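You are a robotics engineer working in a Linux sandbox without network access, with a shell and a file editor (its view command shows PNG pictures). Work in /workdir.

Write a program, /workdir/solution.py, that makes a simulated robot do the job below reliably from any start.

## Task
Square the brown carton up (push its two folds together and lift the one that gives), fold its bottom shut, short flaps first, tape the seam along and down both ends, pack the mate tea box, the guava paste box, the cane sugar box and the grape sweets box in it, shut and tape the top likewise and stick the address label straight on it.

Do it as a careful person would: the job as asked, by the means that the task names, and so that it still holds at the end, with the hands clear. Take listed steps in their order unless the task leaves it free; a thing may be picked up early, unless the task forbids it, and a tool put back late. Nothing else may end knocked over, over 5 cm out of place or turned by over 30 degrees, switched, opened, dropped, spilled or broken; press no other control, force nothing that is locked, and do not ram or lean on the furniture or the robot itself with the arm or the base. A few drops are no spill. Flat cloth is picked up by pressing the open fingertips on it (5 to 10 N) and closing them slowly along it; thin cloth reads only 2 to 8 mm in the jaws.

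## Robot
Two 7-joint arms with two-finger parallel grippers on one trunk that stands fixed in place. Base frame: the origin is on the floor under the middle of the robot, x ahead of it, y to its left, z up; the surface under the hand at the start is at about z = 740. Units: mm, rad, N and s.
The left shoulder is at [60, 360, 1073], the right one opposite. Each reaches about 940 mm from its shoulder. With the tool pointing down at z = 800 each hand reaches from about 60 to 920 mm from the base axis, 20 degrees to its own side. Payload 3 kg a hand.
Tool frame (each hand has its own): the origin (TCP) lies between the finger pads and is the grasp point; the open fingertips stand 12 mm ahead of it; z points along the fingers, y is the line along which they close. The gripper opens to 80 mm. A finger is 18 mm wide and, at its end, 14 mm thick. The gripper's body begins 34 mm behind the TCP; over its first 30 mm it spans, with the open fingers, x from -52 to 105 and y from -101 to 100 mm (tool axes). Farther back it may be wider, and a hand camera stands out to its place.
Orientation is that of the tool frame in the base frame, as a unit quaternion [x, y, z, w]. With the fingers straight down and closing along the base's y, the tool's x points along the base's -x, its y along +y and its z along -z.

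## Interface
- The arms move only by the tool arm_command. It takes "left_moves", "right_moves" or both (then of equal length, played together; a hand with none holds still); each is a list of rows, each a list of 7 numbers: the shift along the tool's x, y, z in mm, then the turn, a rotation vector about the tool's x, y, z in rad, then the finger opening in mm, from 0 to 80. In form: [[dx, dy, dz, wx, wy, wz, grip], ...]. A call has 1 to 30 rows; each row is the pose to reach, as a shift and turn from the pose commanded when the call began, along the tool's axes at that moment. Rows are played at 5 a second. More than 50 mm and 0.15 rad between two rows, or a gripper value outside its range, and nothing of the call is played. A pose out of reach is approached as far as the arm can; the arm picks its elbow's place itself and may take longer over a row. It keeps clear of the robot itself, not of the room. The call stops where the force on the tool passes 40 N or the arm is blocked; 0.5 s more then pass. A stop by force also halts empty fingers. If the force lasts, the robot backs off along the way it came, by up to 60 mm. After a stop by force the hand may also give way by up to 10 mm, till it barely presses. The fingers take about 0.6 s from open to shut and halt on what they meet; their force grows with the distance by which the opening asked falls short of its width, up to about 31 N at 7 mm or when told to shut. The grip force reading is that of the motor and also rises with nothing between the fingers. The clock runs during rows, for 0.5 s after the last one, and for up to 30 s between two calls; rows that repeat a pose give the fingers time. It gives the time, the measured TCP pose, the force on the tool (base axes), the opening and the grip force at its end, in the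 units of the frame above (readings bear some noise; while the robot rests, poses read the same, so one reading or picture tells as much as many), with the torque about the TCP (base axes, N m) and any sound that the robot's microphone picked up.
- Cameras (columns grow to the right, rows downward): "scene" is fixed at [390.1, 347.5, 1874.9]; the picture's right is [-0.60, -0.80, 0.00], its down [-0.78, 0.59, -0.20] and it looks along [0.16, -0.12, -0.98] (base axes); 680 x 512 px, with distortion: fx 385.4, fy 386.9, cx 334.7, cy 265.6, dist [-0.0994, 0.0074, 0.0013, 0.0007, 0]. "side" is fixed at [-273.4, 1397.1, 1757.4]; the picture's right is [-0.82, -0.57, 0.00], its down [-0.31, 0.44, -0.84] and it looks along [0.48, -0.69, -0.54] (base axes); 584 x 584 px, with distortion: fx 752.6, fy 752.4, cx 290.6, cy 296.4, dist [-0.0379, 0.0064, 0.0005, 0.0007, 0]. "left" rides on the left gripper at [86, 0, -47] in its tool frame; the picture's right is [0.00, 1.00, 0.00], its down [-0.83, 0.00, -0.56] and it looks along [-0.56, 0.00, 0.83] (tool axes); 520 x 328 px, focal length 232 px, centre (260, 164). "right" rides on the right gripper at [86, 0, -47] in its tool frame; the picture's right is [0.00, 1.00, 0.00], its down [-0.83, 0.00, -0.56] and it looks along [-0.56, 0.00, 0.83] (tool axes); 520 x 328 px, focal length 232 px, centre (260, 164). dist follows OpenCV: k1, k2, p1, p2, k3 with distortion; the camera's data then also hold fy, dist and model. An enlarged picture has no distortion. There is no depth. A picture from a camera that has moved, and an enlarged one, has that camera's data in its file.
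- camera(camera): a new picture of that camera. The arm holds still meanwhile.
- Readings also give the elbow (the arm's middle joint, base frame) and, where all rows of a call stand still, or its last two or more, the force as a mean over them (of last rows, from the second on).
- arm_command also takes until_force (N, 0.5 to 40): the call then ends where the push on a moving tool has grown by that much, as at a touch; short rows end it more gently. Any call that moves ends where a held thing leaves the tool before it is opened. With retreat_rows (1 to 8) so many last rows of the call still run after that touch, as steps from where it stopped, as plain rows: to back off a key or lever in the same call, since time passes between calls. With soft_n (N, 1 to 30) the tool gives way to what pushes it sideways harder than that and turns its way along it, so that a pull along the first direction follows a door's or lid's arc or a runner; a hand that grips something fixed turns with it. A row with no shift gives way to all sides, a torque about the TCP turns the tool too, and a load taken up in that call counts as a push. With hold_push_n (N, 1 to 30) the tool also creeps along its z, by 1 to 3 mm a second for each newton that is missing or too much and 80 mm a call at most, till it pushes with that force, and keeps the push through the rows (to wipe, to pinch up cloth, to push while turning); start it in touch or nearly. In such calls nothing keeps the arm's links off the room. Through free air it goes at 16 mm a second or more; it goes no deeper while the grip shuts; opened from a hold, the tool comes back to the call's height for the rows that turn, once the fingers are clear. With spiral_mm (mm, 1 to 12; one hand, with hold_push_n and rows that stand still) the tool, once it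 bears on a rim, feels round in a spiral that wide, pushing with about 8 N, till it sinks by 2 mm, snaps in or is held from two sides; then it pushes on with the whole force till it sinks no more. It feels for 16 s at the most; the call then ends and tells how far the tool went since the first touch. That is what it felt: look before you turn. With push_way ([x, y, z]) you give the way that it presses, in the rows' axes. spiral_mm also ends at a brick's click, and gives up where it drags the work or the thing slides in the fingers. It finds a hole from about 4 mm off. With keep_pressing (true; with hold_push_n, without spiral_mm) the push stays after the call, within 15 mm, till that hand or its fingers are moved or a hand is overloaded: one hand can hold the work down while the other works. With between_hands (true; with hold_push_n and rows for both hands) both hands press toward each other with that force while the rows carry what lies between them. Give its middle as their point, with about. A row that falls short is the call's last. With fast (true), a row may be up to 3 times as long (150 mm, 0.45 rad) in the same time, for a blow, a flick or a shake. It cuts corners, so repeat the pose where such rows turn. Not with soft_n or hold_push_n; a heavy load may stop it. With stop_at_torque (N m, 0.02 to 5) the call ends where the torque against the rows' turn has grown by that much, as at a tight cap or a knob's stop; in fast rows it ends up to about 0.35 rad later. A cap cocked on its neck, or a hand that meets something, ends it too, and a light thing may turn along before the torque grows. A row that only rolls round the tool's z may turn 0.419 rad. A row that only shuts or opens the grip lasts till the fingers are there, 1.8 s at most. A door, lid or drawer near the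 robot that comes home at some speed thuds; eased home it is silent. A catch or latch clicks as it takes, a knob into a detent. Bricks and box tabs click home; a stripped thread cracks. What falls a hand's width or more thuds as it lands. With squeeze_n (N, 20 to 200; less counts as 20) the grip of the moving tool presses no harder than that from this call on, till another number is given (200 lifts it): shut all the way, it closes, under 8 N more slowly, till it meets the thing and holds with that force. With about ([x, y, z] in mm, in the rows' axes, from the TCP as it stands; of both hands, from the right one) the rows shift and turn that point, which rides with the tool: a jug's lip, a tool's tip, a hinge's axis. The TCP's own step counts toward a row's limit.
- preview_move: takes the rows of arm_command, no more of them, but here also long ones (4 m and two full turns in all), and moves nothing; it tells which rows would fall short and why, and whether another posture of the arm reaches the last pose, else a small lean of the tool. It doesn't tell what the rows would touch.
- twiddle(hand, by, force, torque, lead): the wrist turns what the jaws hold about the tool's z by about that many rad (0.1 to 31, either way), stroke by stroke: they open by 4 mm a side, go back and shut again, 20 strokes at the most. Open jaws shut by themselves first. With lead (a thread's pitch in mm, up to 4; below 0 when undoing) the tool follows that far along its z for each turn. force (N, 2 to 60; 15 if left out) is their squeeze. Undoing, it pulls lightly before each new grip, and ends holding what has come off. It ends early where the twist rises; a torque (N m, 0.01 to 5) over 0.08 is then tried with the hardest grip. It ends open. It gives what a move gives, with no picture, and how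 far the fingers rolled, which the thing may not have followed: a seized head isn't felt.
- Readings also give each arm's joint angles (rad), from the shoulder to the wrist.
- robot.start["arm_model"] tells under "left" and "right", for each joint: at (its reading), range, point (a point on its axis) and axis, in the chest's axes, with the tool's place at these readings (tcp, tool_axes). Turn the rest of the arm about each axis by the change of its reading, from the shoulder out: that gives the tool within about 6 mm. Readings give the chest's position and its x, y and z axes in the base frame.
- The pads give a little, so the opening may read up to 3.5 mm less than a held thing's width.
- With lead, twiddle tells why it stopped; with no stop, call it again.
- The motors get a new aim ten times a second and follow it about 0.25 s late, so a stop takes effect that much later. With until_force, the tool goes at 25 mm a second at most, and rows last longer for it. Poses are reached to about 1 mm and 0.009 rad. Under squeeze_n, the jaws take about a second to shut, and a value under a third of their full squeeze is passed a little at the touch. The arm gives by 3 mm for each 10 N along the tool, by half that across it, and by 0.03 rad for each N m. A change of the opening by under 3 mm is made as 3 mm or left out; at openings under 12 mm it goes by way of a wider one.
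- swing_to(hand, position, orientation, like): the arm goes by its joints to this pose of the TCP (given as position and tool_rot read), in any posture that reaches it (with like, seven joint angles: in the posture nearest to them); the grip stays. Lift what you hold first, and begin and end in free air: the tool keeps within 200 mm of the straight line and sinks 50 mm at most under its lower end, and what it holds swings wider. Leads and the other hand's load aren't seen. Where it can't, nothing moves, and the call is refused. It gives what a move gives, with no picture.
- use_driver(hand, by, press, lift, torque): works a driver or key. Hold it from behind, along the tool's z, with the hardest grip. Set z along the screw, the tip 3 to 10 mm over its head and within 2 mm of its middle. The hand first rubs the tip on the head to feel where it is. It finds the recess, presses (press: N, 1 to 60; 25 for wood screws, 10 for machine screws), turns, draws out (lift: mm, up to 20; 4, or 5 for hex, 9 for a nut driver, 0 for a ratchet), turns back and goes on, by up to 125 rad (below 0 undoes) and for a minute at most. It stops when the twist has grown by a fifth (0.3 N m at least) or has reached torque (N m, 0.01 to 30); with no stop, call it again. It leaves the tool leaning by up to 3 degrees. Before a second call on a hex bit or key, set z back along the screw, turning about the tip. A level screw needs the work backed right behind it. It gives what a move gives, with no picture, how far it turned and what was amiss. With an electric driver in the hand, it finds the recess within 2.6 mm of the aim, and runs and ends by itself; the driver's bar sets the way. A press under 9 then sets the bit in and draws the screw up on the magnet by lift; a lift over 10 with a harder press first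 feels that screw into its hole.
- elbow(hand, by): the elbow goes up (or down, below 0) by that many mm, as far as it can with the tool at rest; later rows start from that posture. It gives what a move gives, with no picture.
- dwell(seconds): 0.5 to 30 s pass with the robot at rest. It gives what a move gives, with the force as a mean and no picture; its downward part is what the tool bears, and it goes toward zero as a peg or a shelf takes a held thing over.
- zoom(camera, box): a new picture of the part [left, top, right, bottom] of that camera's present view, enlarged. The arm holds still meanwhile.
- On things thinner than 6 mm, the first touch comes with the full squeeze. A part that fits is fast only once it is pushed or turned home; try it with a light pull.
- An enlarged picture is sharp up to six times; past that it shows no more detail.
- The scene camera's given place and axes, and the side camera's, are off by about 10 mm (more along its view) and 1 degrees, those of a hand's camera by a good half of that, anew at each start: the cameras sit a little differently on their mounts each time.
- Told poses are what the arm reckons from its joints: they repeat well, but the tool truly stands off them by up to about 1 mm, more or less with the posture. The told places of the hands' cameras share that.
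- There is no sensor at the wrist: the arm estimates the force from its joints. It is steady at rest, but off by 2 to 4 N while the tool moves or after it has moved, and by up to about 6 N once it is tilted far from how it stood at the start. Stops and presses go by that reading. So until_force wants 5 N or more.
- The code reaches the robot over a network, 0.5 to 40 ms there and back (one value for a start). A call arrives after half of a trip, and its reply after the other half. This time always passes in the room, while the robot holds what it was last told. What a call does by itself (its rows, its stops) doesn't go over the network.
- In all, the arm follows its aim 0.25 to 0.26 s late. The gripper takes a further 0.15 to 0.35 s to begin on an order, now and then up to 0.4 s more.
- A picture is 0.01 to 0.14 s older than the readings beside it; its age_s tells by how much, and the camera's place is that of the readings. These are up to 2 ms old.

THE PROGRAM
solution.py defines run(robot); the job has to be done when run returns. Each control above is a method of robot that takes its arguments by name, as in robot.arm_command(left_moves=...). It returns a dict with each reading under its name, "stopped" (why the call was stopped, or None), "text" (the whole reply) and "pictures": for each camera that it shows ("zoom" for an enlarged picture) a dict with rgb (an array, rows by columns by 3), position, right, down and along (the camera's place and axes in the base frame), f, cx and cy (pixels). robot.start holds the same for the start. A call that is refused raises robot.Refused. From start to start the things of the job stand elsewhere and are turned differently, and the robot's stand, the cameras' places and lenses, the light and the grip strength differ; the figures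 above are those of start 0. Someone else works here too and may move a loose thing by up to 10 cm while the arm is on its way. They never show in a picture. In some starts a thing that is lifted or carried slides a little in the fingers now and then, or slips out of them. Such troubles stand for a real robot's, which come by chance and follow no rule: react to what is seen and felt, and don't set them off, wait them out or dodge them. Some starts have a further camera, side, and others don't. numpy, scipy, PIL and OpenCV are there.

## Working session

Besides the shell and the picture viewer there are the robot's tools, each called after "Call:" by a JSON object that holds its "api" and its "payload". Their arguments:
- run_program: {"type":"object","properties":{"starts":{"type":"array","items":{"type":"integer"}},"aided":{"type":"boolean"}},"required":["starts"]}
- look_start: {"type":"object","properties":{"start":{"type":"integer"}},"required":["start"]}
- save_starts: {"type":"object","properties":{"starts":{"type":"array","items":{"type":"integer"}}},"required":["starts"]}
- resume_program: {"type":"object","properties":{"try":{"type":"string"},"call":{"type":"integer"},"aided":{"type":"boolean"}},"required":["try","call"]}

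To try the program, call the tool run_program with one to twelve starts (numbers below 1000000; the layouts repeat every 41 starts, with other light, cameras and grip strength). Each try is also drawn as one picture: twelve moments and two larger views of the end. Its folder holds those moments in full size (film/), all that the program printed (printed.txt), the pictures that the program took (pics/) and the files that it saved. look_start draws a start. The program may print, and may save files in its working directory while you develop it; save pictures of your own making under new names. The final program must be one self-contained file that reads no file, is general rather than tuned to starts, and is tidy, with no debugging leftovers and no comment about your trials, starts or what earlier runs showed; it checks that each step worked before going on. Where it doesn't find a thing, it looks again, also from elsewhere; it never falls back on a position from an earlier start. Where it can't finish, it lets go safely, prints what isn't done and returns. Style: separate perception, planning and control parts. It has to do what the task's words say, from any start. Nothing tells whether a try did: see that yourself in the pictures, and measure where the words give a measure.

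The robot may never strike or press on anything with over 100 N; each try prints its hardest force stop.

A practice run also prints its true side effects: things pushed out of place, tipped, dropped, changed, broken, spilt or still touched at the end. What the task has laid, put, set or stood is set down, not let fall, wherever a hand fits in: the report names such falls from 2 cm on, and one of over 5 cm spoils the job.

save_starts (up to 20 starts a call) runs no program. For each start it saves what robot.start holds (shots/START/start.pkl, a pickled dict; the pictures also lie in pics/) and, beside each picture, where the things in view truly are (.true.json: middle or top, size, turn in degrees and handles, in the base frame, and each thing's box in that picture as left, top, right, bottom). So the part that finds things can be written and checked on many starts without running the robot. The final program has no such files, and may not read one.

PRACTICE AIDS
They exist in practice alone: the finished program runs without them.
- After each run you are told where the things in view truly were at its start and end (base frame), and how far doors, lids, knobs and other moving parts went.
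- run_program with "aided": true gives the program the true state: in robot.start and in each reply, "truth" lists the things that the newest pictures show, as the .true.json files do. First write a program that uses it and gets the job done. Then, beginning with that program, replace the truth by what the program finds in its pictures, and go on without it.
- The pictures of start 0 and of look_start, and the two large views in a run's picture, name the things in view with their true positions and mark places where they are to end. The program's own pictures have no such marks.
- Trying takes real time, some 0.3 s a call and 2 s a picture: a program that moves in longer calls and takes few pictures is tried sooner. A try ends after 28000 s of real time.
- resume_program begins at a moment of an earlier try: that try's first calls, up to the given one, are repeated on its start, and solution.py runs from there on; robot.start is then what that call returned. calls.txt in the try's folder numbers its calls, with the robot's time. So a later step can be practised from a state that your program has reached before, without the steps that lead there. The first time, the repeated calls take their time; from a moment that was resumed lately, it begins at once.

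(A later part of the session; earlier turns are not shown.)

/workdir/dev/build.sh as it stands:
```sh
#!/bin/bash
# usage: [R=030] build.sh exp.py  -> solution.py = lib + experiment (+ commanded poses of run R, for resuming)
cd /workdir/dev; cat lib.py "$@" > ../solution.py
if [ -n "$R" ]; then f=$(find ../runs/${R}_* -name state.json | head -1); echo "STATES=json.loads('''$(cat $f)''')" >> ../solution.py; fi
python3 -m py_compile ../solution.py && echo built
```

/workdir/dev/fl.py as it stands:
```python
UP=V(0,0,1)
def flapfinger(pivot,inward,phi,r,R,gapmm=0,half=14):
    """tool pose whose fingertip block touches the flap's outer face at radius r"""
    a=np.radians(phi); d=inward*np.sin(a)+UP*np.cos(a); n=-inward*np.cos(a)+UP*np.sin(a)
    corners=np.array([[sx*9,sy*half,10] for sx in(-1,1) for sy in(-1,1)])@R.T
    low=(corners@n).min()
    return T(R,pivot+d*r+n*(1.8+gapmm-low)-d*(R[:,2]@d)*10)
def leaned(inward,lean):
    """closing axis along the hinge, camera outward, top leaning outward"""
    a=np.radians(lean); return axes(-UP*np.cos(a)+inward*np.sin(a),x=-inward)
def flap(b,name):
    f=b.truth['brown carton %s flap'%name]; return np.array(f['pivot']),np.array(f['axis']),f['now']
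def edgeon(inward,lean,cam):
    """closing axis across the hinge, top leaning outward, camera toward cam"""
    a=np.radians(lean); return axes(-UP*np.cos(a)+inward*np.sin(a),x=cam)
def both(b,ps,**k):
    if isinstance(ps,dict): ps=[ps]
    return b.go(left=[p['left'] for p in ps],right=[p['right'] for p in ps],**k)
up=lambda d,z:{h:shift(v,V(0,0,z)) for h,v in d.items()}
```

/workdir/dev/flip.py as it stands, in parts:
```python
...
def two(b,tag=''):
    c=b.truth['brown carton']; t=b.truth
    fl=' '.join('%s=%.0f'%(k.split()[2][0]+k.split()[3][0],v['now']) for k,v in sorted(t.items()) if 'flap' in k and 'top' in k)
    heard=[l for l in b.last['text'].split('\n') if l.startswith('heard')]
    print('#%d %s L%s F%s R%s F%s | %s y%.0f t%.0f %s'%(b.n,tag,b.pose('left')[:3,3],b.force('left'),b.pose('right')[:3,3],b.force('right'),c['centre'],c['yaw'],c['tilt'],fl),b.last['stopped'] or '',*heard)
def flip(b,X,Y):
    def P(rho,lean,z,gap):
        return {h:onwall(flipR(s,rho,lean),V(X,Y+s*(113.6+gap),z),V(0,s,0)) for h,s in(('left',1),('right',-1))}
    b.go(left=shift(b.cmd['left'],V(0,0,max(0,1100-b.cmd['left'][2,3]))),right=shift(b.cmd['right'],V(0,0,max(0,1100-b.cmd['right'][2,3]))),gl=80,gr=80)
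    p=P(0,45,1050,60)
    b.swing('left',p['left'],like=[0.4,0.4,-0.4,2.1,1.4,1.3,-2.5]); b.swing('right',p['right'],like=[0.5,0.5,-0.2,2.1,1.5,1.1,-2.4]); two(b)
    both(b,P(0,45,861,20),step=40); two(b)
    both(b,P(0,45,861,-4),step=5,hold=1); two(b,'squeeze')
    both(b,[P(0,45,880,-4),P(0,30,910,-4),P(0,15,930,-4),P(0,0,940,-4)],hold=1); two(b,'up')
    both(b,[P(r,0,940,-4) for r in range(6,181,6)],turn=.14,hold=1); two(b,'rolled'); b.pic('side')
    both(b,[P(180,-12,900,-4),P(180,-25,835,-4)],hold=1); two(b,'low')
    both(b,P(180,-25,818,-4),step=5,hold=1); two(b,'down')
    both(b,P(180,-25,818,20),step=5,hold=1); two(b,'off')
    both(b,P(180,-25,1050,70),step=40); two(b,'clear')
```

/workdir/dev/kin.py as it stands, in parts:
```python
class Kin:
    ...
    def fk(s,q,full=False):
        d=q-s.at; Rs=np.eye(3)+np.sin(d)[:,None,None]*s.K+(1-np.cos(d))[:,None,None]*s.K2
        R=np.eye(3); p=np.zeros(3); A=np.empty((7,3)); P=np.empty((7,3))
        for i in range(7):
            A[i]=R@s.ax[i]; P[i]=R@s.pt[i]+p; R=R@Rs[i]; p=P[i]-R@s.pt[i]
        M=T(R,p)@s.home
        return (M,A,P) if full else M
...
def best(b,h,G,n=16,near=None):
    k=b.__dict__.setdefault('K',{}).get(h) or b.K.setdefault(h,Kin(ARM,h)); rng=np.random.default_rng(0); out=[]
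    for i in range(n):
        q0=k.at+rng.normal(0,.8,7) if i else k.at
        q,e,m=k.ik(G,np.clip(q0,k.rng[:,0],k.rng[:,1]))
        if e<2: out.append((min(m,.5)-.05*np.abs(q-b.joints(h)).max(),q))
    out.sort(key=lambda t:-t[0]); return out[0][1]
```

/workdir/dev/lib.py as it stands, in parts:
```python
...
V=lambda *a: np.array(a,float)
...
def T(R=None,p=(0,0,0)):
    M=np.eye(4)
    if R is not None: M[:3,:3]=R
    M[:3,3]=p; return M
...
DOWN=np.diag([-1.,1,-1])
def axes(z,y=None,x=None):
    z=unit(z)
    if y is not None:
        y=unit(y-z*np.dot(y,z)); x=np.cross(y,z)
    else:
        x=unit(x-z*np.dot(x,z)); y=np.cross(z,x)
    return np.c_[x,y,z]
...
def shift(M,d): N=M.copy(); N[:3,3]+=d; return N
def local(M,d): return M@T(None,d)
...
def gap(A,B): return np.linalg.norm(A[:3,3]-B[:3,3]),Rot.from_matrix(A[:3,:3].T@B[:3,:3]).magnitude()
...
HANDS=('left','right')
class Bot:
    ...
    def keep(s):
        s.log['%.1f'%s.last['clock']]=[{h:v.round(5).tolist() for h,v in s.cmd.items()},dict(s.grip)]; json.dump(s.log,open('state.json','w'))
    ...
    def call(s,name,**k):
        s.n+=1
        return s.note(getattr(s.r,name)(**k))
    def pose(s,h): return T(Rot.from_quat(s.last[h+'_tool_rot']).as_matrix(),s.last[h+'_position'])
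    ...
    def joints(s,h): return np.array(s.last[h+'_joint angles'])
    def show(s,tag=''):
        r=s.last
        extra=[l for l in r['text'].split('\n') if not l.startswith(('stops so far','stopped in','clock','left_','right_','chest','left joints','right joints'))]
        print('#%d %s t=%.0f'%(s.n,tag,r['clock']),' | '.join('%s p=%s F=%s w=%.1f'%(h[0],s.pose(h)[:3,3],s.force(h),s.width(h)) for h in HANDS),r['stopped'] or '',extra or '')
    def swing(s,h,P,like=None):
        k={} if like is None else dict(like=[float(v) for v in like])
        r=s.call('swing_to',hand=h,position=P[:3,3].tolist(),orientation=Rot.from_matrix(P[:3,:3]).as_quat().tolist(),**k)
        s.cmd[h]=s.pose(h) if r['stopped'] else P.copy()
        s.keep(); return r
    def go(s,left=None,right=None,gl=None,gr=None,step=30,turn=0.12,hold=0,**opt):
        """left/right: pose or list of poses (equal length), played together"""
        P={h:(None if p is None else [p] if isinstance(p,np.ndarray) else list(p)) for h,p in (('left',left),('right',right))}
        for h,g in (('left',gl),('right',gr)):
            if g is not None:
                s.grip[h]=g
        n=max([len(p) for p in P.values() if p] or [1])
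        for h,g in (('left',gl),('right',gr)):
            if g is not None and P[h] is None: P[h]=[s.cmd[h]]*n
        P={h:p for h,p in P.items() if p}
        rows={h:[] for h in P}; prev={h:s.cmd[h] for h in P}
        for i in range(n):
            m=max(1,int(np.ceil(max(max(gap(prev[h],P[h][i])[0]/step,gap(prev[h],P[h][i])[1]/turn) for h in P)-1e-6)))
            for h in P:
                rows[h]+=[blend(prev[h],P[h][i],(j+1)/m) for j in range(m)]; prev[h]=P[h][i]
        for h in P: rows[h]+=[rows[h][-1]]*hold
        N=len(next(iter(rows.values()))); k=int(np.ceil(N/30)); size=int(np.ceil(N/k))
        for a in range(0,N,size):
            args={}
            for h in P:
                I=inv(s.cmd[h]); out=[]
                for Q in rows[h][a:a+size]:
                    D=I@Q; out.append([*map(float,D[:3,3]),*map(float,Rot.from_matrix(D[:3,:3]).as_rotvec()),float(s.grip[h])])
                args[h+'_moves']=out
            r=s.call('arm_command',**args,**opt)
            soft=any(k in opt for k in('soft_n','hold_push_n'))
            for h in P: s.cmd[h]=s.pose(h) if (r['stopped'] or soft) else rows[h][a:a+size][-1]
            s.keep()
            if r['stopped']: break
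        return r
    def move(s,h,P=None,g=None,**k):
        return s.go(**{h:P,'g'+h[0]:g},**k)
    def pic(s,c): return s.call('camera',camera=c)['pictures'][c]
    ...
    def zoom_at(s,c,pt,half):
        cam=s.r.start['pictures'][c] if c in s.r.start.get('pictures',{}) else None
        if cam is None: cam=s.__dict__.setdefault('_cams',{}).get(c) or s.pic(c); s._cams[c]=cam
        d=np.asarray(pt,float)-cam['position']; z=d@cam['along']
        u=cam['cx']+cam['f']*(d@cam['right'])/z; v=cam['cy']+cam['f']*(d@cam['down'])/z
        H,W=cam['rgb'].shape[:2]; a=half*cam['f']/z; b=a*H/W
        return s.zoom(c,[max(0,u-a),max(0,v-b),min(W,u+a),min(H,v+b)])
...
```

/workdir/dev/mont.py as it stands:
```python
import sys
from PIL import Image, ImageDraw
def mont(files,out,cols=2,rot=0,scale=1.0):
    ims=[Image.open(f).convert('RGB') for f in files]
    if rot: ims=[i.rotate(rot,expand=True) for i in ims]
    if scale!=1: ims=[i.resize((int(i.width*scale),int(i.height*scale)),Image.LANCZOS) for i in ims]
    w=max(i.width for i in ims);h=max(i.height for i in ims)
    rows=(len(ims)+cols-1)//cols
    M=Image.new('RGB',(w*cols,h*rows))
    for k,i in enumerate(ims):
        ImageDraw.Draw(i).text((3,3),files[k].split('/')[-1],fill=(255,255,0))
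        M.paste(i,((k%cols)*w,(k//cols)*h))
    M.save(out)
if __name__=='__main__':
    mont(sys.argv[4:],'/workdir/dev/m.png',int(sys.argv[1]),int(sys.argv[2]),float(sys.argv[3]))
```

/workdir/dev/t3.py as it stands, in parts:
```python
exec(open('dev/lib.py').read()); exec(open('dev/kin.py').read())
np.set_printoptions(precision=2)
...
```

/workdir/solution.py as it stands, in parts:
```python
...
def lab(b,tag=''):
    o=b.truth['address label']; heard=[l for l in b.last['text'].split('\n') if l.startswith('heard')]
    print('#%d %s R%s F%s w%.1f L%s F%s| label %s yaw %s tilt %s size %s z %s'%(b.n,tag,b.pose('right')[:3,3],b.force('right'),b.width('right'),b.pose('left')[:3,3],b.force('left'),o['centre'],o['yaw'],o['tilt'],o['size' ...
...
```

View /workdir/dev/m.png

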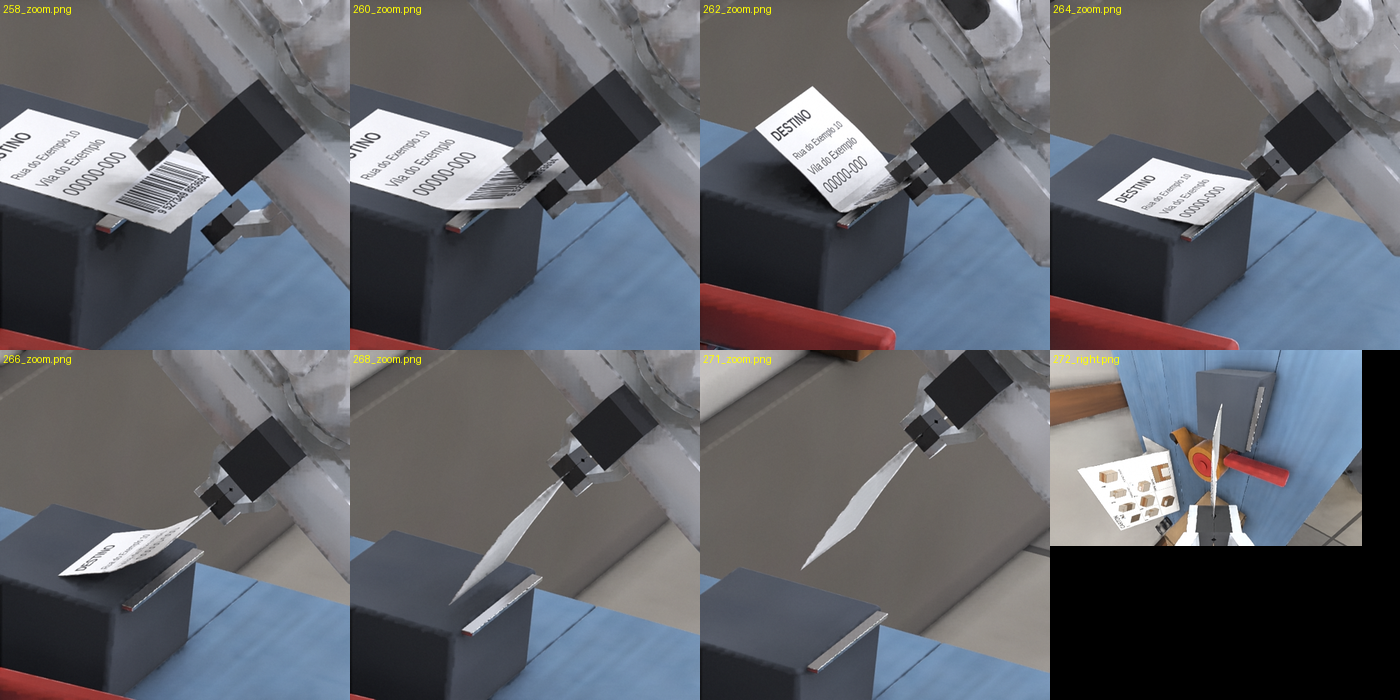

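```bash
cd /workdir; python3 - <<'E'
s=open('dev/e1.py').read().split('def run')[0]
open('dev/lab.py','w').write(s)
E
cat > dev/e1.py <<'E'
def run(robot):
    b=Bot(robot); X,Y,TOP=560,76,939.5
    R=Rz(90)@Ry(52)@axes(V(1,0,0),x=V(0,-1,0))
    P=lambda d,h: T(R,V(X,Y+57-d,TOP+h)-R[:,2]*11)
    q=best(b,'right',P(90,20)); print(q)
    b.move('right',shift(b.cmd['right'],V(30,0,130)))
    b.swing('right',P(47,190),like=q); print(b.joints('right'))
    def z(tag): b.zoom_at('side',V(X,Y,TOP+20),110); lab(b,tag)
    b.move('right',P(47,100),hold=1); z('over')
    for d,h in((47,82),(70,60),(84,40),(91,20),(93.5,11)):
        b.move('right',P(d,h),step=5,hold=1); z(str((d,h)))
    b.move('right',g=20,hold=3); z('open')
    b.move('right',local(P(93.5,11),V(0,0,-30)),step=5,hold=1); z('back')
    b.move('right',shift(b.cmd['right'],V(0,-50,100)),hold=1); z('away')
E
R=041 dev/build.sh arm.py kin.py fl.py gun.py flip.py lab.py e1.py; tail -1 runs/041_start0/calls.txt
```

```text
built
221 340.9 s camera
```

Call:
{"api": "resume_program", "payload": {"try": "041_start0", "call": 221, "aided": true}}

```text
start 0: the program ran to its end; ended at 366 s after 21 calls; force stops 0; side effects: none; picture: runs/042_start0/film.png
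truly, at the start (base frame, mm): brown carton middle [575.0, 155.0, 742.0], turned -90.0 degrees; mate tea box middle [506.0, 385.0, 759.0], turned -136.0 degrees; brown carton inside top [520.0, 155.0, 818.0], turned -90.0 degrees; guava paste box middle [439.0, 528.0, 757.0], turned 87.0 degrees; cane sugar box middle [619.0, 355.0, 755.0], turned -63.0 degrees; grape sweets box middle [719.0, 391.0, 756.0], turned 103.0 degrees; address label middle [565.0, -370.0, 815.0], turned -90.0 degrees; brown carton back top flap middle [674.0, 5.0, 751.0], turned to 0.0 degrees (shut 90.0, open 0.0); brown carton back wall middle [575.0, 5.0, 751.0], turned to 178.0 degrees (shut 90.0, open 0.0); red tape gun middle [614.0, -218.0, 769.0], turned 5.0 degrees; brown carton back bottom flap middle [476.0, 5.0, 751.0], turned to 0.0 degrees (shut 90.0, open 0.0); brown carton front top flap middle [674.0, 155.0, 742.0], turned to 0.0 degrees (shut 90.0, open 0.0); brown carton left top flap middle [670.0, 190.0, 748.0], turned to 0.0 degrees (shut 90.0, open 0.0); brown carton left bottom flap middle [480.0, 190.0, 748.0], turned to 0.0 degrees (shut 90.0, open 0.0); table football ball middle [557.0, 554.0, 763.0], turned -176.0 degrees; brown carton left wall middle [575.0, 190.0, 748.0], turned to 2.0 degrees (shut 90.0, open 0.0)
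truly, at the end (base frame, mm): brown carton middle [506.0, 8.0, 876.0], turned -76.0 degrees; mate tea box middle [505.0, 386.0, 759.0], turned -136.0 degrees; brown carton inside top [581.0, 27.0, 931.0], turned -76.0 degrees; guava paste box middle [439.0, 528.0, 757.0], turned 87.0 degrees; cane sugar box middle [619.0, 355.0, 755.0], turned -63.0 degrees; grape sweets box middle [719.0, 391.0, 756.0], turned 103.0 degrees; address label middle [543.0, 25.0, 939.0], turned 14.0 degrees; brown carton right bottom flap middle [600.0, -46.0, 933.0], turned to 90.0 degrees (shut 90.0, open 0.0); brown carton front bottom flap middle [543.0, 17.0, 937.0], turned to 90.3 degrees (shut 90.0, open 0.0); brown carton back bottom flap middle [619.0, 33.0, 937.0], turned to 90.3 degrees (shut 90.0, open 0.0); brown carton left bottom flap middle [563.0, 97.0, 933.0], turned to 90.0 degrees (shut 90.0, open 0.0); brown carton right wall middle [608.0, -83.0, 876.0], turned to 88.9 degrees (shut 90.0, open 0.0); brown carton back wall middle [656.0, 42.0, 876.0], turned to 91.1 degrees (shut 90.0, open 0.0); brown carton left wall middle [554.0, 134.0, 876.0], turned to 88.9 degrees (shut 90.0, open 0.0); brown carton right top flap middle [608.0, -83.0, 782.0], turned to 0.0 degrees (shut 90.0, open 0.0); brown carton front top flap middle [507.0, 8.0, 778.0], turned to 0.9 degrees (shut 90.0, open 0.0)
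truly, parts that move: brown carton back top flap turns from 90 (shut) to 0 (open) degrees: 0 at the start, 0 to 0 on the way, 0 at the end; brown carton back wall turns from 90 (shut) to 0 (open) degrees: 178 at the start, 91.1 to 178 on the way, 91.1 at the end; brown carton back bottom flap turns from 90 (shut) to 0 (open) degrees: 0 at the start, 0 to 90.3 on the way, 90.3 at the end; brown carton front top flap turns from 90 (shut) to 0 (open) degrees: 0 at the start, 0 to 1.3 on the way, 0.9 at the end; brown carton left top flap turns from 90 (shut) to 0 (open) degrees: 0 at the start, 0 to 0 on the way, -0 at the end; brown carton left bottom flap turns from 90 (shut) to 0 (open) degrees: 0 at the start, 0 to 90 on the way, 90 at the end; brown carton left wall turns from 90 (shut) to 0 (open) degrees: 2 at the start, 2 to 88.9 on the way, 88.9 at the end; brown carton right bottom flap turns from 90 (shut) to 0 (open) degrees: 90 at the start, 90 to 90 on the way, 90 at the end
state restored
[-0.6  0.8  1.2  2.1 -0.4  0.4 -2.4]
[-0.6  0.7  1.5  1.9 -0.3  0.7 -2.3]
#5 over R[ 560.2   79.3 1048.4] F[ 0.9 -0.1 -1.3] w0.3 L[ 480.4  519.8 1209.5] F[-1.   0.  -1.4]| label [560.0, 111.0, 997.0] yaw 0.0 tilt 60 size [76.0, 114.0, 0.0] z [949.0, 1046.0] 
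#7 (47, 82) R[ 560.2   79.4 1030.1] F[ 1.6  1.6 -0.4] w0.3 L[ 480.4  519.8 1209.5] F[-1.1  0.2 -1.5]| label [560.0, 117.0, 983.0] yaw 0.0 tilt 52 size [76.0, 114.0, 0.0] z [938.0, 1027.0] 
#9 (70, 60) R[ 560.1   56.1 1007.9] F[-0.5  0.1 -0.1] w0.3 L[ 480.5  519.8 1209.5] F[-0.9  0.2 -1.3]| label [560.0, 103.0, 972.0] yaw 0.0 tilt 35 size [76.0, 114.0, 0.0] z [938.0, 1005.0] 
#11 (84, 40) R[560.1  42.7 988. ] F[ 0.3  2.3 -1.3] w0.3 L[ 480.5  519.7 1209.5] F[-1.1  0.1 -1.3]| label [560.0, 93.0, 962.0] yaw 0.0 tilt 23 size [76.0, 114.0, 0.0] z [938.0, 986.0] 
#13 (91, 20) R[560.   35.5 971. ] F[1.6 0.9 4.9] w0.3 L[ 480.4  519.8 1209.5] F[-0.7  0.2 -1.3]| label [560.0, 87.0, 953.0] yaw 0.0 tilt 1 size [76.0, 114.0, 0.0] z [938.0, 968.0] 
#15 (93.5, 11) R[561.1  31.  966. ] F[ 1.5 -4.6 14.5] w1.7 L[ 480.2  519.6 1209.7] F[-0.8  0.2 -1.3]| label [561.0, 85.0, 951.0] yaw 0.0 tilt 1 size [76.0, 114.0, 0.0] z [938.0, 963.0] 
#17 open R[561.   32.4 970.6] F[ 3.   1.2 -1. ] w20.3 L[ 480.5  519.8 1209.5] F[-0.4  0.  -1.5]| label [561.0, 80.0, 950.0] yaw 1.0 tilt 0 size [76.0, 114.0, 0.0] z [938.0, 962.0] 
#19 back R[560.1  14.2 983.2] F[ 1.2  1.8 -3.4] w20.3 L[ 480.5  519.7 1209.5] F[-0.6  0.2 -1.3]| label [553.0, 55.0, 957.0] yaw 10.0 tilt 0 size [76.0, 114.0, 0.0] z [939.0, 976.0] 
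#21 away R[ 559.9  -35.8 1082.7] F[ 1.9 -0.8 -1.4] w20.3 L[ 480.6  519.7 1209.4] F[-0.7  0.7 -0.8]| label [543.0, 25.0, 939.0] yaw 14.0 tilt 0 size [76.0, 114.0, 0.0] z [939.0, 940.0]
```

```bash
cd /workdir; f=$(ls runs/042_start0/pics/*zoom.png | tail -8); python3 dev/mont.py 4 0 .6 $f
```

```text
(no output)
```

View /workdir/dev/m.png

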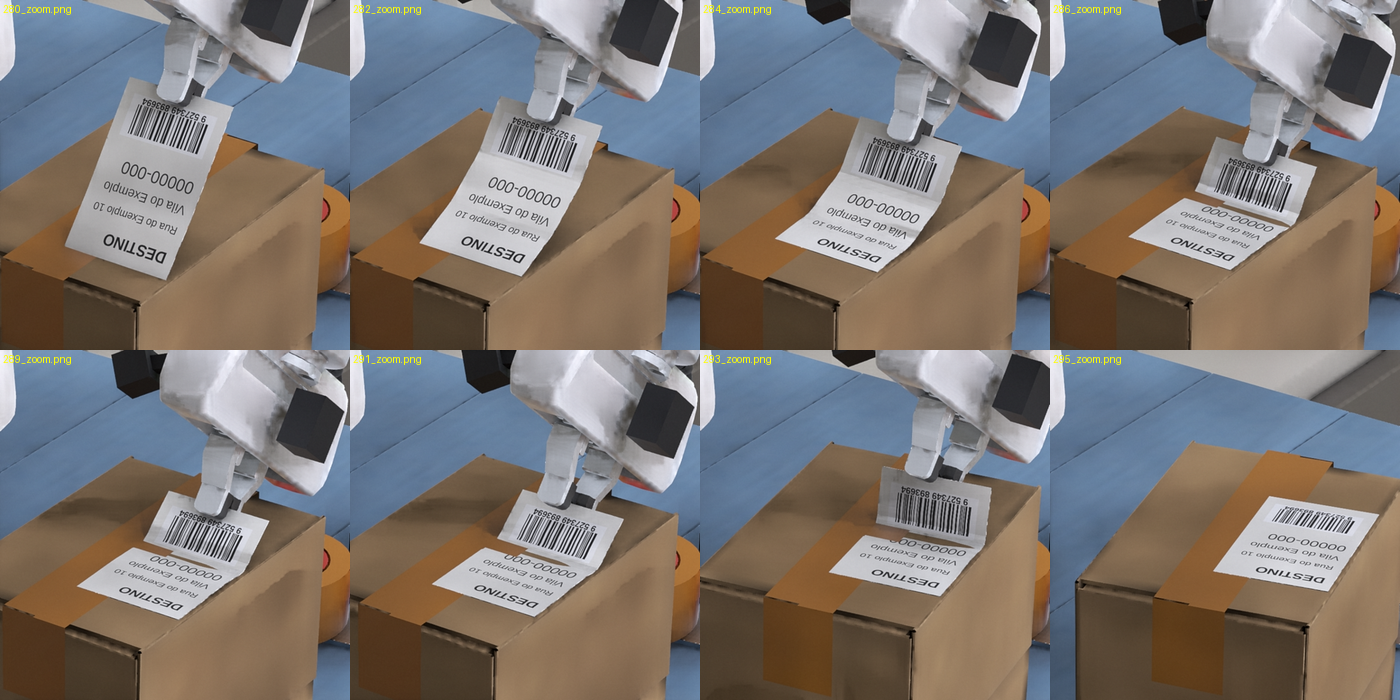

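```bash
cd /workdir
cat > dev/e1.py <<'E'
def tops(b,tag=''):
    two(b,tag)
def run(robot):
    b=Bot(robot); b.pic('scene'); b.pic('side'); X,Y=602,76
    ex=V(1,0,0)
    def inner(side,beta,r,R):
        # finger on the inner face of the long flap on that side
        return flapfinger(V(X+side*75,Y,861),side*ex,beta,r,R,half=34)
    RL=leaned(-ex,0); RR=leaned(ex,12)
    P=lambda beta,r,g=0:{'left':shift(inner(1,beta,r,RL),-ex*g),'right':shift(inner(-1,beta,r,RR),ex*g)}
    p=P(0,58,3)
    print(b.joints('left'),b.joints('right'),b.cmd['left'][:3,3],b.cmd['right'][:3,3])
    b.go(left=shift(b.cmd['left'],V(0,0,1150-b.cmd['left'][2,3])),right=shift(b.cmd['right'],V(0,0,1150-b.cmd['right'][2,3])),gl=40,gr=40)
    for h,o in(('left',V(30,0,170)),('right',V(-30,0,170))):
        G=shift(p[h],o); b.swing(h,G,like=best(b,h,p[h])); print(b.joints(h))
    both(b,{h:shift(p[h],V(0,0,40)) for h in HANDS}); two(b)
    both(b,p,step=8); two(b); b.pic('side')
    for beta in(20,40,60,80):
        both(b,P(beta,56),step=8,hold=1); two(b,str(beta))
    both(b,P(30,56),step=12,hold=1); two(b,'back')
    both(b,P(80,56),step=12,hold=1); b.call('dwell',seconds=20); two(b,'held')
    both(b,P(30,56),step=12,hold=1); two(b,'back')
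    both(b,P(100,56),step=12,hold=1); two(b,'100')
    both(b,P(30,56),step=12,hold=1); two(b,'back')
    both(b,{h:shift(b.cmd[h],V(0,0,100)) for h in HANDS}); b.pic('side')
E
R=037 dev/build.sh arm.py kin.py fl.py gun.py flip.py lab.py e1.py
```

```text
built
```

Call:
{"api": "resume_program", "payload": {"try": "037_start0", "call": 214, "aided": true}}

```text
start 0: the program ran to its end; ended at 406 s after 20 calls; force stops 0; side effects: none; picture: runs/043_start0/film.png
truly, at the start (base frame, mm): brown carton middle [575.0, 155.0, 742.0], turned -90.0 degrees; mate tea box middle [506.0, 385.0, 759.0], turned -136.0 degrees; brown carton inside top [520.0, 155.0, 818.0], turned -90.0 degrees; guava paste box middle [439.0, 528.0, 757.0], turned 87.0 degrees; cane sugar box middle [619.0, 355.0, 755.0], turned -63.0 degrees; grape sweets box middle [719.0, 391.0, 756.0], turned 103.0 degrees; address label middle [565.0, -370.0, 815.0], turned -90.0 degrees; brown carton back top flap middle [674.0, 5.0, 751.0], turned to 0.0 degrees (shut 90.0, open 0.0); brown carton back wall middle [575.0, 5.0, 751.0], turned to 178.0 degrees (shut 90.0, open 0.0); red tape gun middle [614.0, -218.0, 769.0], turned 5.0 degrees; brown carton back bottom flap middle [476.0, 5.0, 751.0], turned to 0.0 degrees (shut 90.0, open 0.0); brown carton front top flap middle [674.0, 155.0, 742.0], turned to 0.0 degrees (shut 90.0, open 0.0); brown carton left top flap middle [670.0, 190.0, 748.0], turned to 0.0 degrees (shut 90.0, open 0.0); brown carton left bottom flap middle [480.0, 190.0, 748.0], turned to 0.0 degrees (shut 90.0, open 0.0); table football ball middle [557.0, 554.0, 763.0], turned -176.0 degrees; brown carton left wall middle [575.0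, 190.0, 748.0], turned to 2.0 degrees (shut 90.0, open 0.0)
truly, at the end (base frame, mm): brown carton middle [679.0, 75.0, 802.0], turned -91.0 degrees; mate tea box middle [505.0, 386.0, 759.0], turned -136.0 degrees; guava paste box middle [439.0, 528.0, 757.0], turned 87.0 degrees; cane sugar box middle [619.0, 355.0, 755.0], turned -63.0 degrees; grape sweets box middle [719.0, 391.0, 756.0], turned 103.0 degrees; address label middle [565.0, -370.0, 815.0], turned -90.0 degrees; brown carton back top flap middle [526.0, 75.0, 901.0], turned to 1.1 degrees (shut 90.0, open 0.0); brown carton front top flap middle [678.0, 75.0, 901.0], turned to 1.2 degrees (shut 90.0, open 0.0); brown carton right top flap middle [600.0, -36.0, 897.0], turned to 1.3 degrees (shut 90.0, open 0.0); brown carton left top flap middle [604.0, 186.0, 897.0], turned to 1.3 degrees (shut 90.0, open 0.0); brown carton back wall middle [525.0, 75.0, 802.0], turned to 91.1 degrees (shut 90.0, open 0.0); brown carton right wall middle [600.0, -37.0, 802.0], turned to 88.9 degrees (shut 90.0, open 0.0); brown carton left wall middle [604.0, 186.0, 802.0], turned to 88.9 degrees (shut 90.0, open 0.0); brown carton back bottom flap middle [564.0, 74.0, 742.0], turned to 90.2 degrees (shut 90.0, open 0.0); brown carton front bottom flap middle [641.0, 75.0, 742.0], turned to 90.3 degrees (shut 90.0, open 0.0); leaflet middle [969.0, 80.0, 873.0], turned -90.0 degrees
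truly, parts that move: brown carton back top flap turns from 90 (shut) to 0 (open) degrees: 0 at the start, 0 to 1.1 on the way, 1.1 at the end; brown carton back wall turns from 90 (shut) to 0 (open) degrees: 178 at the start, 91.1 to 178 on the way, 91.1 at the end; brown carton back bottom flap turns from 90 (shut) to 0 (open) degrees: 0 at the start, 0 to 90.2 on the way, 90.2 at the end; brown carton front top flap turns from 90 (shut) to 0 (open) degrees: 0 at the start, 0 to 1.2 on the way, 1.2 at the end; brown carton left top flap turns from 90 (shut) to 0 (open) degrees: 0 at the start, 0 to 1.3 on the way, 1.3 at the end; brown carton left bottom flap turns from 90 (shut) to 0 (open) degrees: 0 at the start, 0 to 89.9 on the way, 89.9 at the end; brown carton left wall turns from 90 (shut) to 0 (open) degrees: 2 at the start, 2 to 88.9 on the way, 88.9 at the end; brown carton right top flap turns from 90 (shut) to 0 (open) degrees: 1.3 at the start, 1.3 to 1.3 on the way, 1.3 at the end
state restored
[-0.5 -0.3  0.4  2.4  0.1  1.  -0.2] [-0.6 -0.4  0.7  2.4  0.3  1.  -0.1] [ 500.  400. 1050.] [ 500. -300. 1050.]
[-0.4  0.8  1.2  1.3 -0.8  1.5 -2.3]
[ 0.6  0.1  0.2  1.9 -0.2  1.   0.9]
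#6  L[ 682.9   76.3 1056.1] F[-0.5  0.2 -0.2] R[ 520.6   76.  1046.3] F[ 2.2 -1.7 -3.1] | [679.0, 75.0, 802.0] y-91 t90 bt=1 ft=1 lt=1 rt=1 
#7  L[ 683.    76.  1015.7] F[0.2 0.9 0.9] R[ 520.6   76.2 1007.1] F[ 1.3 -2.6 -2.5] | [679.0, 75.0, 802.0] y-91 t90 bt=1 ft=1 lt=1 rt=1 
#9 20 L[ 706.4   75.9 1014. ] F[-0.5  0.6  0.3] R[ 497.6   75.9 1004.9] F[ 1.6 -1.6 -3.6] | [679.0, 75.0, 802.0] y-91 t90 bt=1 ft=1 lt=1 rt=1 
#10 40 L[ 725.8   76.2 1006.3] F[-1.1  0.6 -0.2] R[477.9  75.8 998. ] F[ 0.9 -1.3 -2.7] | [679.0, 75.0, 802.0] y-91 t90 bt=1 ft=1 lt=1 rt=1 
#11 60 L[742.1  76.2 990.7] F[-1.3  0.5  0.5] R[461.9  76.  983.2] F[ 0.8 -0.7 -2.6] | [679.0, 75.0, 802.0] y-91 t90 bt=1 ft=1 lt=1 rt=1 
#12 80 L[750.7  75.9 970.9] F[-0.9  0.5  0.1] R[452.8  76.1 963.8] F[ 3.3 -1.3 -1.6] | [679.0, 75.0, 802.0] y-91 t90 bt=1 ft=1 lt=1 rt=1 
#13 back L[ 716.2   76.1 1011.1] F[-1.7  1.   0.7] R[ 487.8   75.6 1002.2] F[ 0.4 -0.7 -1.8] | [679.0, 75.0, 802.0] y-91 t90 bt=1 ft=1 lt=1 rt=1 
#15 held L[751.6  75.8 970.5] F[-1.3  1.3 -0.3] R[452.8  75.7 963.9] F[ 0.7 -1.6 -2.1] | [679.0, 75.0, 802.0] y-91 t90 bt=1 ft=1 lt=1 rt=1 
#16 back L[ 716.8   76.5 1010.8] F[-1.1  0.5  0.3] R[ 487.9   75.9 1002.8] F[ 0.2 -0.5 -1. ] | [679.0, 75.0, 802.0] y-91 t90 bt=1 ft=1 lt=1 rt=1 
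#17 100 L[751.7  76.  951.1] F[-0.1  0.5 -1.6] R[451.4  75.8 941.2] F[ 1.4 -0.2 -1.1] | [679.0, 75.0, 802.0] y-91 t90 bt=1 ft=1 lt=1 rt=1 
#18 back L[ 716.6   76.3 1011.1] F[-0.1 -0.1 -1.1] R[ 488.1   75.4 1002.5] F[ 0.9 -1.2 -2.3] | [679.0, 75.0, 802.0] y-91 t90 bt=1 ft=1 lt=1 rt=1
```

```bash
cd /workdir; python3 - <<'E'
s=open('dev/lib.py').read()
s=s.replace("""            s.keep()
            if r['stopped']: break""","""            for h in P:
                d,an=gap(s.cmd[h],s.pose(h))
                if d>16 or an>.12:
                    print('   SHORT',h,'%.0f %.2f'%(d,an)); s.show(); s.cmd[h]=s.pose(h); raise RuntimeError('short')
            s.keep()
            if r['stopped']: break""")
open('dev/lib.py','w').write(s)
E
R=037 dev/build.sh arm.py kin.py fl.py gun.py flip.py lab.py e1.py; python3 dev/mont.py 2 0 .8 $(ls runs/043_start0/pics/*side.png | tail -2)
```

```text
built
```

Call:
{"api": "resume_program", "payload": {"try": "037_start0", "call": 214, "aided": true}}

```text
start 0: the program crashed; ended at 368 s after 6 calls; force stops 0; side effects: none; picture: runs/044_start0/film.png
truly, at the start (base frame, mm): brown carton middle [575.0, 155.0, 742.0], turned -90.0 degrees; mate tea box middle [506.0, 385.0, 759.0], turned -136.0 degrees; brown carton inside top [520.0, 155.0, 818.0], turned -90.0 degrees; guava paste box middle [439.0, 528.0, 757.0], turned 87.0 degrees; cane sugar box middle [619.0, 355.0, 755.0], turned -63.0 degrees; grape sweets box middle [719.0, 391.0, 756.0], turned 103.0 degrees; address label middle [565.0, -370.0, 815.0], turned -90.0 degrees; brown carton back top flap middle [674.0, 5.0, 751.0], turned to 0.0 degrees (shut 90.0, open 0.0); brown carton back wall middle [575.0, 5.0, 751.0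], turned to 178.0 degrees (shut 90.0, open 0.0); red tape gun middle [614.0, -218.0, 769.0], turned 5.0 degrees; brown carton back bottom flap middle [476.0, 5.0, 751.0], turned to 0.0 degrees (shut 90.0, open 0.0); brown carton front top flap middle [674.0, 155.0, 742.0], turned to 0.0 degrees (shut 90.0, open 0.0); brown carton left top flap middle [670.0, 190.0, 748.0], turned to 0.0 degrees (shut 90.0, open 0.0); brown carton left bottom flap middle [480.0, 190.0, 748.0], turned to 0.0 degrees (shut 90.0, open 0.0); table football ball middle [557.0, 554.0, 763.0], turned -176.0 degrees; brown carton left wall middle [575.0, 190.0, 748.0], turned to 2.0 degrees (shut 90.0, open 0.0)
truly, at the end (base frame, mm): brown carton middle [679.0, 75.0, 802.0], turned -91.0 degrees; mate tea box middle [505.0, 386.0, 759.0], turned -136.0 degrees; guava paste box middle [439.0, 528.0, 757.0], turned 87.0 degrees; cane sugar box middle [619.0, 355.0, 755.0], turned -63.0 degrees; grape sweets box middle [719.0, 391.0, 756.0], turned 103.0 degrees; address label middle [565.0, -370.0, 815.0], turned -90.0 degrees; brown carton back top flap middle [526.0, 75.0, 901.0], turned to 1.1 degrees (shut 90.0, open 0.0); brown carton front top flap middle [678.0, 75.0, 901.0], turned to 1.2 degrees (shut 90.0, open 0.0); brown carton left top flap middle [604.0, 186.0, 897.0], turned to 1.3 degrees (shut 90.0, open 0.0); brown carton right top flap middle [600.0, -36.0, 897.0], turned to 1.3 degrees (shut 90.0, open 0.0); brown carton back wall middle [525.0, 75.0, 802.0], turned to 91.1 degrees (shut 90.0, open 0.0); brown carton left wall middle [604.0, 186.0, 802.0], turned to 88.9 degrees (shut 90.0, open 0.0); brown carton right wall middle [600.0, -37.0, 802.0], turned to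 88.9 degrees (shut 90.0, open 0.0); brown carton back bottom flap middle [564.0, 74.0, 742.0], turned to 90.2 degrees (shut 90.0, open 0.0); brown carton front bottom flap middle [641.0, 75.0, 742.0], turned to 90.3 degrees (shut 90.0, open 0.0); brown carton right bottom flap middle [600.0, 1.0, 746.0], turned to 89.9 degrees (shut 90.0, open 0.0)
truly, parts that move: brown carton back top flap turns from 90 (shut) to 0 (open) degrees: 0 at the start, 0 to 1.1 on the way, 1.1 at the end; brown carton back wall turns from 90 (shut) to 0 (open) degrees: 178 at the start, 91.1 to 178 on the way, 91.1 at the end; brown carton back bottom flap turns from 90 (shut) to 0 (open) degrees: 0 at the start, 0 to 90.2 on the way, 90.2 at the end; brown carton front top flap turns from 90 (shut) to 0 (open) degrees: 0 at the start, 0 to 1.2 on the way, 1.2 at the end; brown carton left top flap turns from 90 (shut) to 0 (open) degrees: 0 at the start, 0 to 1.3 on the way, 1.3 at the end; brown carton left bottom flap turns from 90 (shut) to 0 (open) degrees: 0 at the start, 0 to 89.9 on the way, 89.9 at the end; brown carton left wall turns from 90 (shut) to 0 (open) degrees: 2 at the start, 2 to 88.9 on the way, 88.9 at the end; brown carton right top flap turns from 90 (shut) to 0 (open) degrees: 1.3 at the start, 1.3 to 1.3 on the way, 1.3 at the end
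state restored
[-0.5 -0.3  0.4  2.4  0.1  1.  -0.2] [-0.6 -0.4  0.7  2.4  0.3  1.  -0.1] [ 500.  400. 1050.] [ 500. -300. 1050.]
[-0.4  0.8  1.2  1.3 -0.8  1.5 -2.3]
[ 0.6  0.1  0.2  1.9 -0.2  1.   0.9]
   SHORT left 89 0.00
#6  t=368 l p=[ 683.3   76.1 1056.2] F=[-0.8  0.1 -0.2] w=40.0 | r p=[ 520.    76.3 1047.3] F=[ 1.2 -0.7 -3.1] w=40.0  ['left hand out of reach, approached as far as the arm can: row 2 (row 2: the arm would meet the other arm; short by 9.0 mm and 0.0 rad)']
Traceback (most recent call last):
  File "solution.py", line 234, in run
    both(b,{h:shift(p[h],V(0,0,40)) for h in HANDS}); two(b)
    ~~~~^^^^^^^^^^^^^^^^^^^^^^^^^^^^^^^^^^^^^^^^^^^^
  File "solution.py", line 167, in both
    return b.go(left=[p['left'] for p in ps],right=[p['right'] for p in ps],**k)
           ~~~~^^^^^^^^^^^^^^^^^^^^^^^^^^^^^^^^^^^^^^^^^^^^^^^^^^^^^^^^^^^^^^^^^
  File "solution.py", line 98, in go
    print('   SHORT',h,'%.0f %.2f'%(d,an)); s.show(); s.cmd[h]=s.pose(h); raise RuntimeError('short')
                                                                          ^^^^^^^^^^^^^^^^^^^^^^^^^^^
RuntimeError: short
```

View /workdir/dev/m.png

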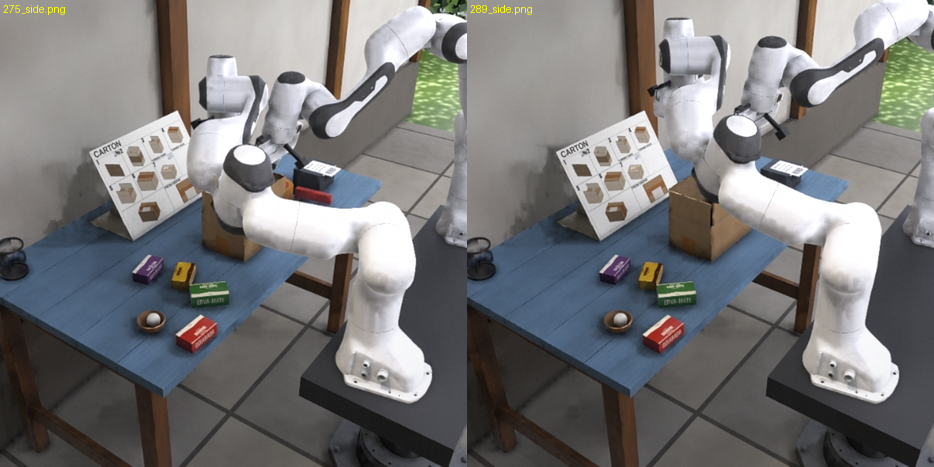

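```bash
cd /workdir
python3 - <<'E'
s=open('dev/kin.py').read()
s=s.replace("out.append((min(m,.5)-.05*np.abs(q-b.joints(h)).max(),q))","""
            el=k.fk(q,True)[2][3]; out.append((min(m,.4)-.03*np.abs(q-b.joints(h)).max()+el[2]/1000+min(abs(el[1]),350)/2000,q))""")
open('dev/kin.py','w').write(s)
s=open('dev/e1.py').read()
s=s.replace("V(X+side*75,Y,861),side*ex,beta,r,R,half=34","V(X+side*75,Y+side*40,861),side*ex,beta,r,R,half=54").replace("gl=40,gr=40","gl=80,gr=80").replace("leaned(ex,12)","leaned(ex,15)")
s=s.replace("G=shift(p[h],o); b.swing(h,G,like=best(b,h,p[h])); print(b.joints(h))","G=shift(p[h],o); b.move(h,G); print(b.joints(h))")
open('dev/e1.py','w').write(s)
E
R=037 dev/build.sh arm.py kin.py fl.py gun.py flip.py lab.py e1.py
```

```text
built
```

Call:
{"api": "resume_program", "payload": {"try": "037_start0", "call": 214, "aided": true}}

```text
start 0: the program ran to its end; ended at 408 s after 20 calls; force stops 0; side effects: none; picture: runs/045_start0/film.png
truly, at the start (base frame, mm): brown carton middle [575.0, 155.0, 742.0], turned -90.0 degrees; mate tea box middle [506.0, 385.0, 759.0], turned -136.0 degrees; brown carton inside top [520.0, 155.0, 818.0], turned -90.0 degrees; guava paste box middle [439.0, 528.0, 757.0], turned 87.0 degrees; cane sugar box middle [619.0, 355.0, 755.0], turned -63.0 degrees; grape sweets box middle [719.0, 391.0, 756.0], turned 103.0 degrees; address label middle [565.0, -370.0, 815.0], turned -90.0 degrees; brown carton back top flap middle [674.0, 5.0, 751.0], turned to 0.0 degrees (shut 90.0, open 0.0); brown carton back wall middle [575.0, 5.0, 751.0], turned to 178.0 degrees (shut 90.0, open 0.0); red tape gun middle [614.0, -218.0, 769.0], turned 5.0 degrees; brown carton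 back bottom flap middle [476.0, 5.0, 751.0], turned to 0.0 degrees (shut 90.0, open 0.0); brown carton front top flap middle [674.0, 155.0, 742.0], turned to 0.0 degrees (shut 90.0, open 0.0); brown carton left top flap middle [670.0, 190.0, 748.0], turned to 0.0 degrees (shut 90.0, open 0.0); brown carton left bottom flap middle [480.0, 190.0, 748.0], turned to 0.0 degrees (shut 90.0, open 0.0); table football ball middle [557.0, 554.0, 763.0], turned -176.0 degrees; brown carton left wall middle [575.0, 190.0, 748.0], turned to 2.0 degrees (shut 90.0, open 0.0)
truly, at the end (base frame, mm): brown carton middle [683.0, 75.0, 802.0], turned -92.0 degrees; mate tea box middle [505.0, 386.0, 759.0], turned -136.0 degrees; brown carton inside top [607.0, 78.0, 748.0], turned -92.0 degrees; guava paste box middle [439.0, 528.0, 757.0], turned 87.0 degrees; cane sugar box middle [619.0, 355.0, 755.0], turned -63.0 degrees; grape sweets box middle [719.0, 391.0, 756.0], turned 103.0 degrees; address label middle [565.0, -370.0, 815.0], turned -90.0 degrees; brown carton back top flap middle [499.0, 79.0, 886.0], turned to -52.8 degrees (shut 90.0, open 0.0); brown carton front top flap middle [714.0, 73.0, 886.0], turned to -52.2 degrees (shut 90.0, open 0.0); brown carton left top flap middle [611.0, 187.0, 897.0], turned to 1.3 degrees (shut 90.0, open 0.0); brown carton right top flap middle [602.0, -35.0, 897.0], turned to 1.3 degrees (shut 90.0, open 0.0); brown carton back wall middle [530.0, 78.0, 802.0], turned to 91.1 degrees (shut 90.0, open 0.0); brown carton left wall middle [611.0, 188.0, 802.0], turned to 88.9 degrees (shut 90.0, open 0.0); brown carton right wall middle [602.0, -35.0, 802.0], turned to 88.9 degrees (shut 90.0, open 0.0); brown carton front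 bottom flap middle [645.0, 76.0, 742.0], turned to 90.2 degrees (shut 90.0, open 0.0); brown carton back bottom flap middle [568.0, 76.0, 742.0], turned to 90.2 degrees (shut 90.0, open 0.0)
truly, parts that move: brown carton back top flap turns from 90 (shut) to 0 (open) degrees: 0 at the start, -101.9 to 1.1 on the way, -52.8 at the end; brown carton back wall turns from 90 (shut) to 0 (open) degrees: 178 at the start, 91.1 to 178 on the way, 91.1 at the end; brown carton back bottom flap turns from 90 (shut) to 0 (open) degrees: 0 at the start, 0 to 90.2 on the way, 90.2 at the end; brown carton front top flap turns from 90 (shut) to 0 (open) degrees: 0 at the start, -102.5 to 1.2 on the way, -52.2 at the end; brown carton left top flap turns from 90 (shut) to 0 (open) degrees: 0 at the start, 0 to 1.3 on the way, 1.3 at the end; brown carton left bottom flap turns from 90 (shut) to 0 (open) degrees: 0 at the start, 0 to 89.9 on the way, 89.9 at the end; brown carton left wall turns from 90 (shut) to 0 (open) degrees: 2 at the start, 2 to 88.9 on the way, 88.9 at the end; brown carton right top flap turns from 90 (shut) to 0 (open) degrees: 1.3 at the start, 1.3 to 1.3 on the way, 1.3 at the end
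state restored
[-0.5 -0.3  0.4  2.4  0.1  1.  -0.2] [-0.6 -0.4  0.7  2.4  0.3  1.  -0.1] [ 500.  400. 1050.] [ 500. -300. 1050.]
[-0.1  0.5  0.6  1.4 -0.3  1.3 -2.6]
[-1.  -0.2  1.7  2.   0.1  0.9  0.7]
#6  L[662.3 115.5 969.3] F[-0.9  0.5  1. ] R[537.7  35.8 968.5] F[ 1.  -1.4 -1.5] | [679.0, 75.0, 802.0] y-91 t90 bt=1 ft=1 lt=1 rt=1 
#7  L[662.9 116.5 928.8] F[-1.   0.   0.1] R[537.8  36.5 928.3] F[-0.1 -1.6 -2.2] | [677.0, 76.0, 802.0] y-91 t90 bt=-0 ft=1 lt=1 rt=1 
#9 20 L[684.6 114.9 927.3] F[-7.8 -0.1  2. ] R[517.6  35.4 927.7] F[ 7.5 -1.2 -0.5] | [680.0, 75.0, 802.0] y-91 t90 bt=-17 ft=-16 lt=1 rt=1 
#10 40 L[705.4 114.5 921.1] F[-6.4  0.8  3.3] R[497.5  35.9 922.3] F[ 7.3 -1.6  0.3] | [680.0, 75.0, 802.0] y-91 t90 bt=-38 ft=-38 lt=1 rt=1 
#11 60 L[720.9 114.6 905.4] F[-4.1  0.4  3.2] R[480.9  36.4 908.1] F[5.1 0.2 1.2] | [681.0, 75.0, 802.0] y-91 t90 bt=-60 ft=-59 lt=1 rt=1 
#12 80 L[730.2 114.6 886.1] F[-4.   0.6  3.6] R[470.3  36.1 887.8] F[ 4.1 -1.4  2.4] | [681.0, 75.0, 802.0] y-91 t90 bt=-82 ft=-80 lt=1 rt=1 
#13 back L[696.4 115.9 924.6] F[-0.9  1.6 -0.9] R[505.1  35.5 924.8] F[ 1.1 -0.5 -1.9] | [681.0, 75.0, 802.0] y-91 t90 bt=-40 ft=-40 lt=1 rt=1 
#15 held L[731.  115.7 885. ] F[-3.6  0.4  4.2] R[471.   35.4 887.1] F[ 3.8 -1.7  1.5] | [681.0, 75.0, 802.0] y-91 t90 bt=-82 ft=-81 lt=1 rt=1 
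#16 back L[696.5 116.2 924.4] F[-0.5  0.  -1.3] R[505.   35.7 925. ] F[ 0.2 -0.5 -2.5] | [681.0, 75.0, 802.0] y-91 t90 bt=-48 ft=-48 lt=1 rt=1 
#17 100 L[731.9 114.5 868. ] F[-3.2 -1.1  6.5] R[468.5  35.9 865.2] F[4.2 0.5 1.7] | [684.0, 73.0, 802.0] y-93 t90 bt=-102 ft=-102 lt=1 rt=1 
#18 back L[696.9 115.8 924. ] F[0.2 0.8 0.2] R[505.   36.2 925.1] F[-0.2 -1.5 -2.9] | [683.0, 75.0, 802.0] y-92 t90 bt=-53 ft=-52 lt=1 rt=1
```

```bash
cd /workdir
cat > dev/e1.py <<'E'
def run(robot):
    b=Bot(robot); b.pic('scene'); b.pic('side'); X,Y=607,78; YAW=-2
    b.go(left=T(DOWN,(560,400,1050)),right=T(DOWN,(500,-300,1050)),step=40)
    for name,sg,gam,zt in(('guava paste box',1,45,850),('grape sweets box',-1,45,832)):
        o=b.truth[name]; c=np.array(o['centre']); L,Wd,Hh=o['size']; d=Rz(o['yaw'])@V(1,0,0); d*=-np.sign(d[1]); a=np.radians(gam)
        R=axes(d*np.sin(a)-UP*np.cos(a),x=d)
        P=T(R,c-d*(L/2-10)+V(0,0,Hh/2-8))
        b.swing('left',shift(P,V(0,0,200)),like=best(b,'left',P)); b.move('left',shift(P,V(0,0,40)),g=80); b.move('left',P,step=8); b.move('left',g=0,hold=5,squeeze_n=20); b.show()
        b.move('left',shift(P,V(0,0,300)),hold=2); b.show()
        Q=T(Rz(YAW)@axes(-UP,x=V(0,-sg,0)),V(X,Y,zt)+Rz(YAW)@V(0,sg*45,0))
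        b.swing('left',shift(Q,V(0,0,250)),like=best(b,'left',Q)); b.move('left',shift(Q,V(0,0,30))); b.move('left',Q,step=6,hold=2); b.pic('side'); two(b); print(b.truth[name])
        b.move('left',g=Wd+10,hold=3); b.move('left',shift(Q,V(0,0,250))); b.move('left',shift(Q,V(-100,300,250)),step=45); b.zoom_at('scene',(X,Y,800),200); two(b); print(b.truth[name])
E
R=045 dev/build.sh arm.py kin.py fl.py gun.py flip.py lab.py e1.py; tail -1 runs/045_start0/calls.txt
```

```text
built
234 407.9 s camera
```

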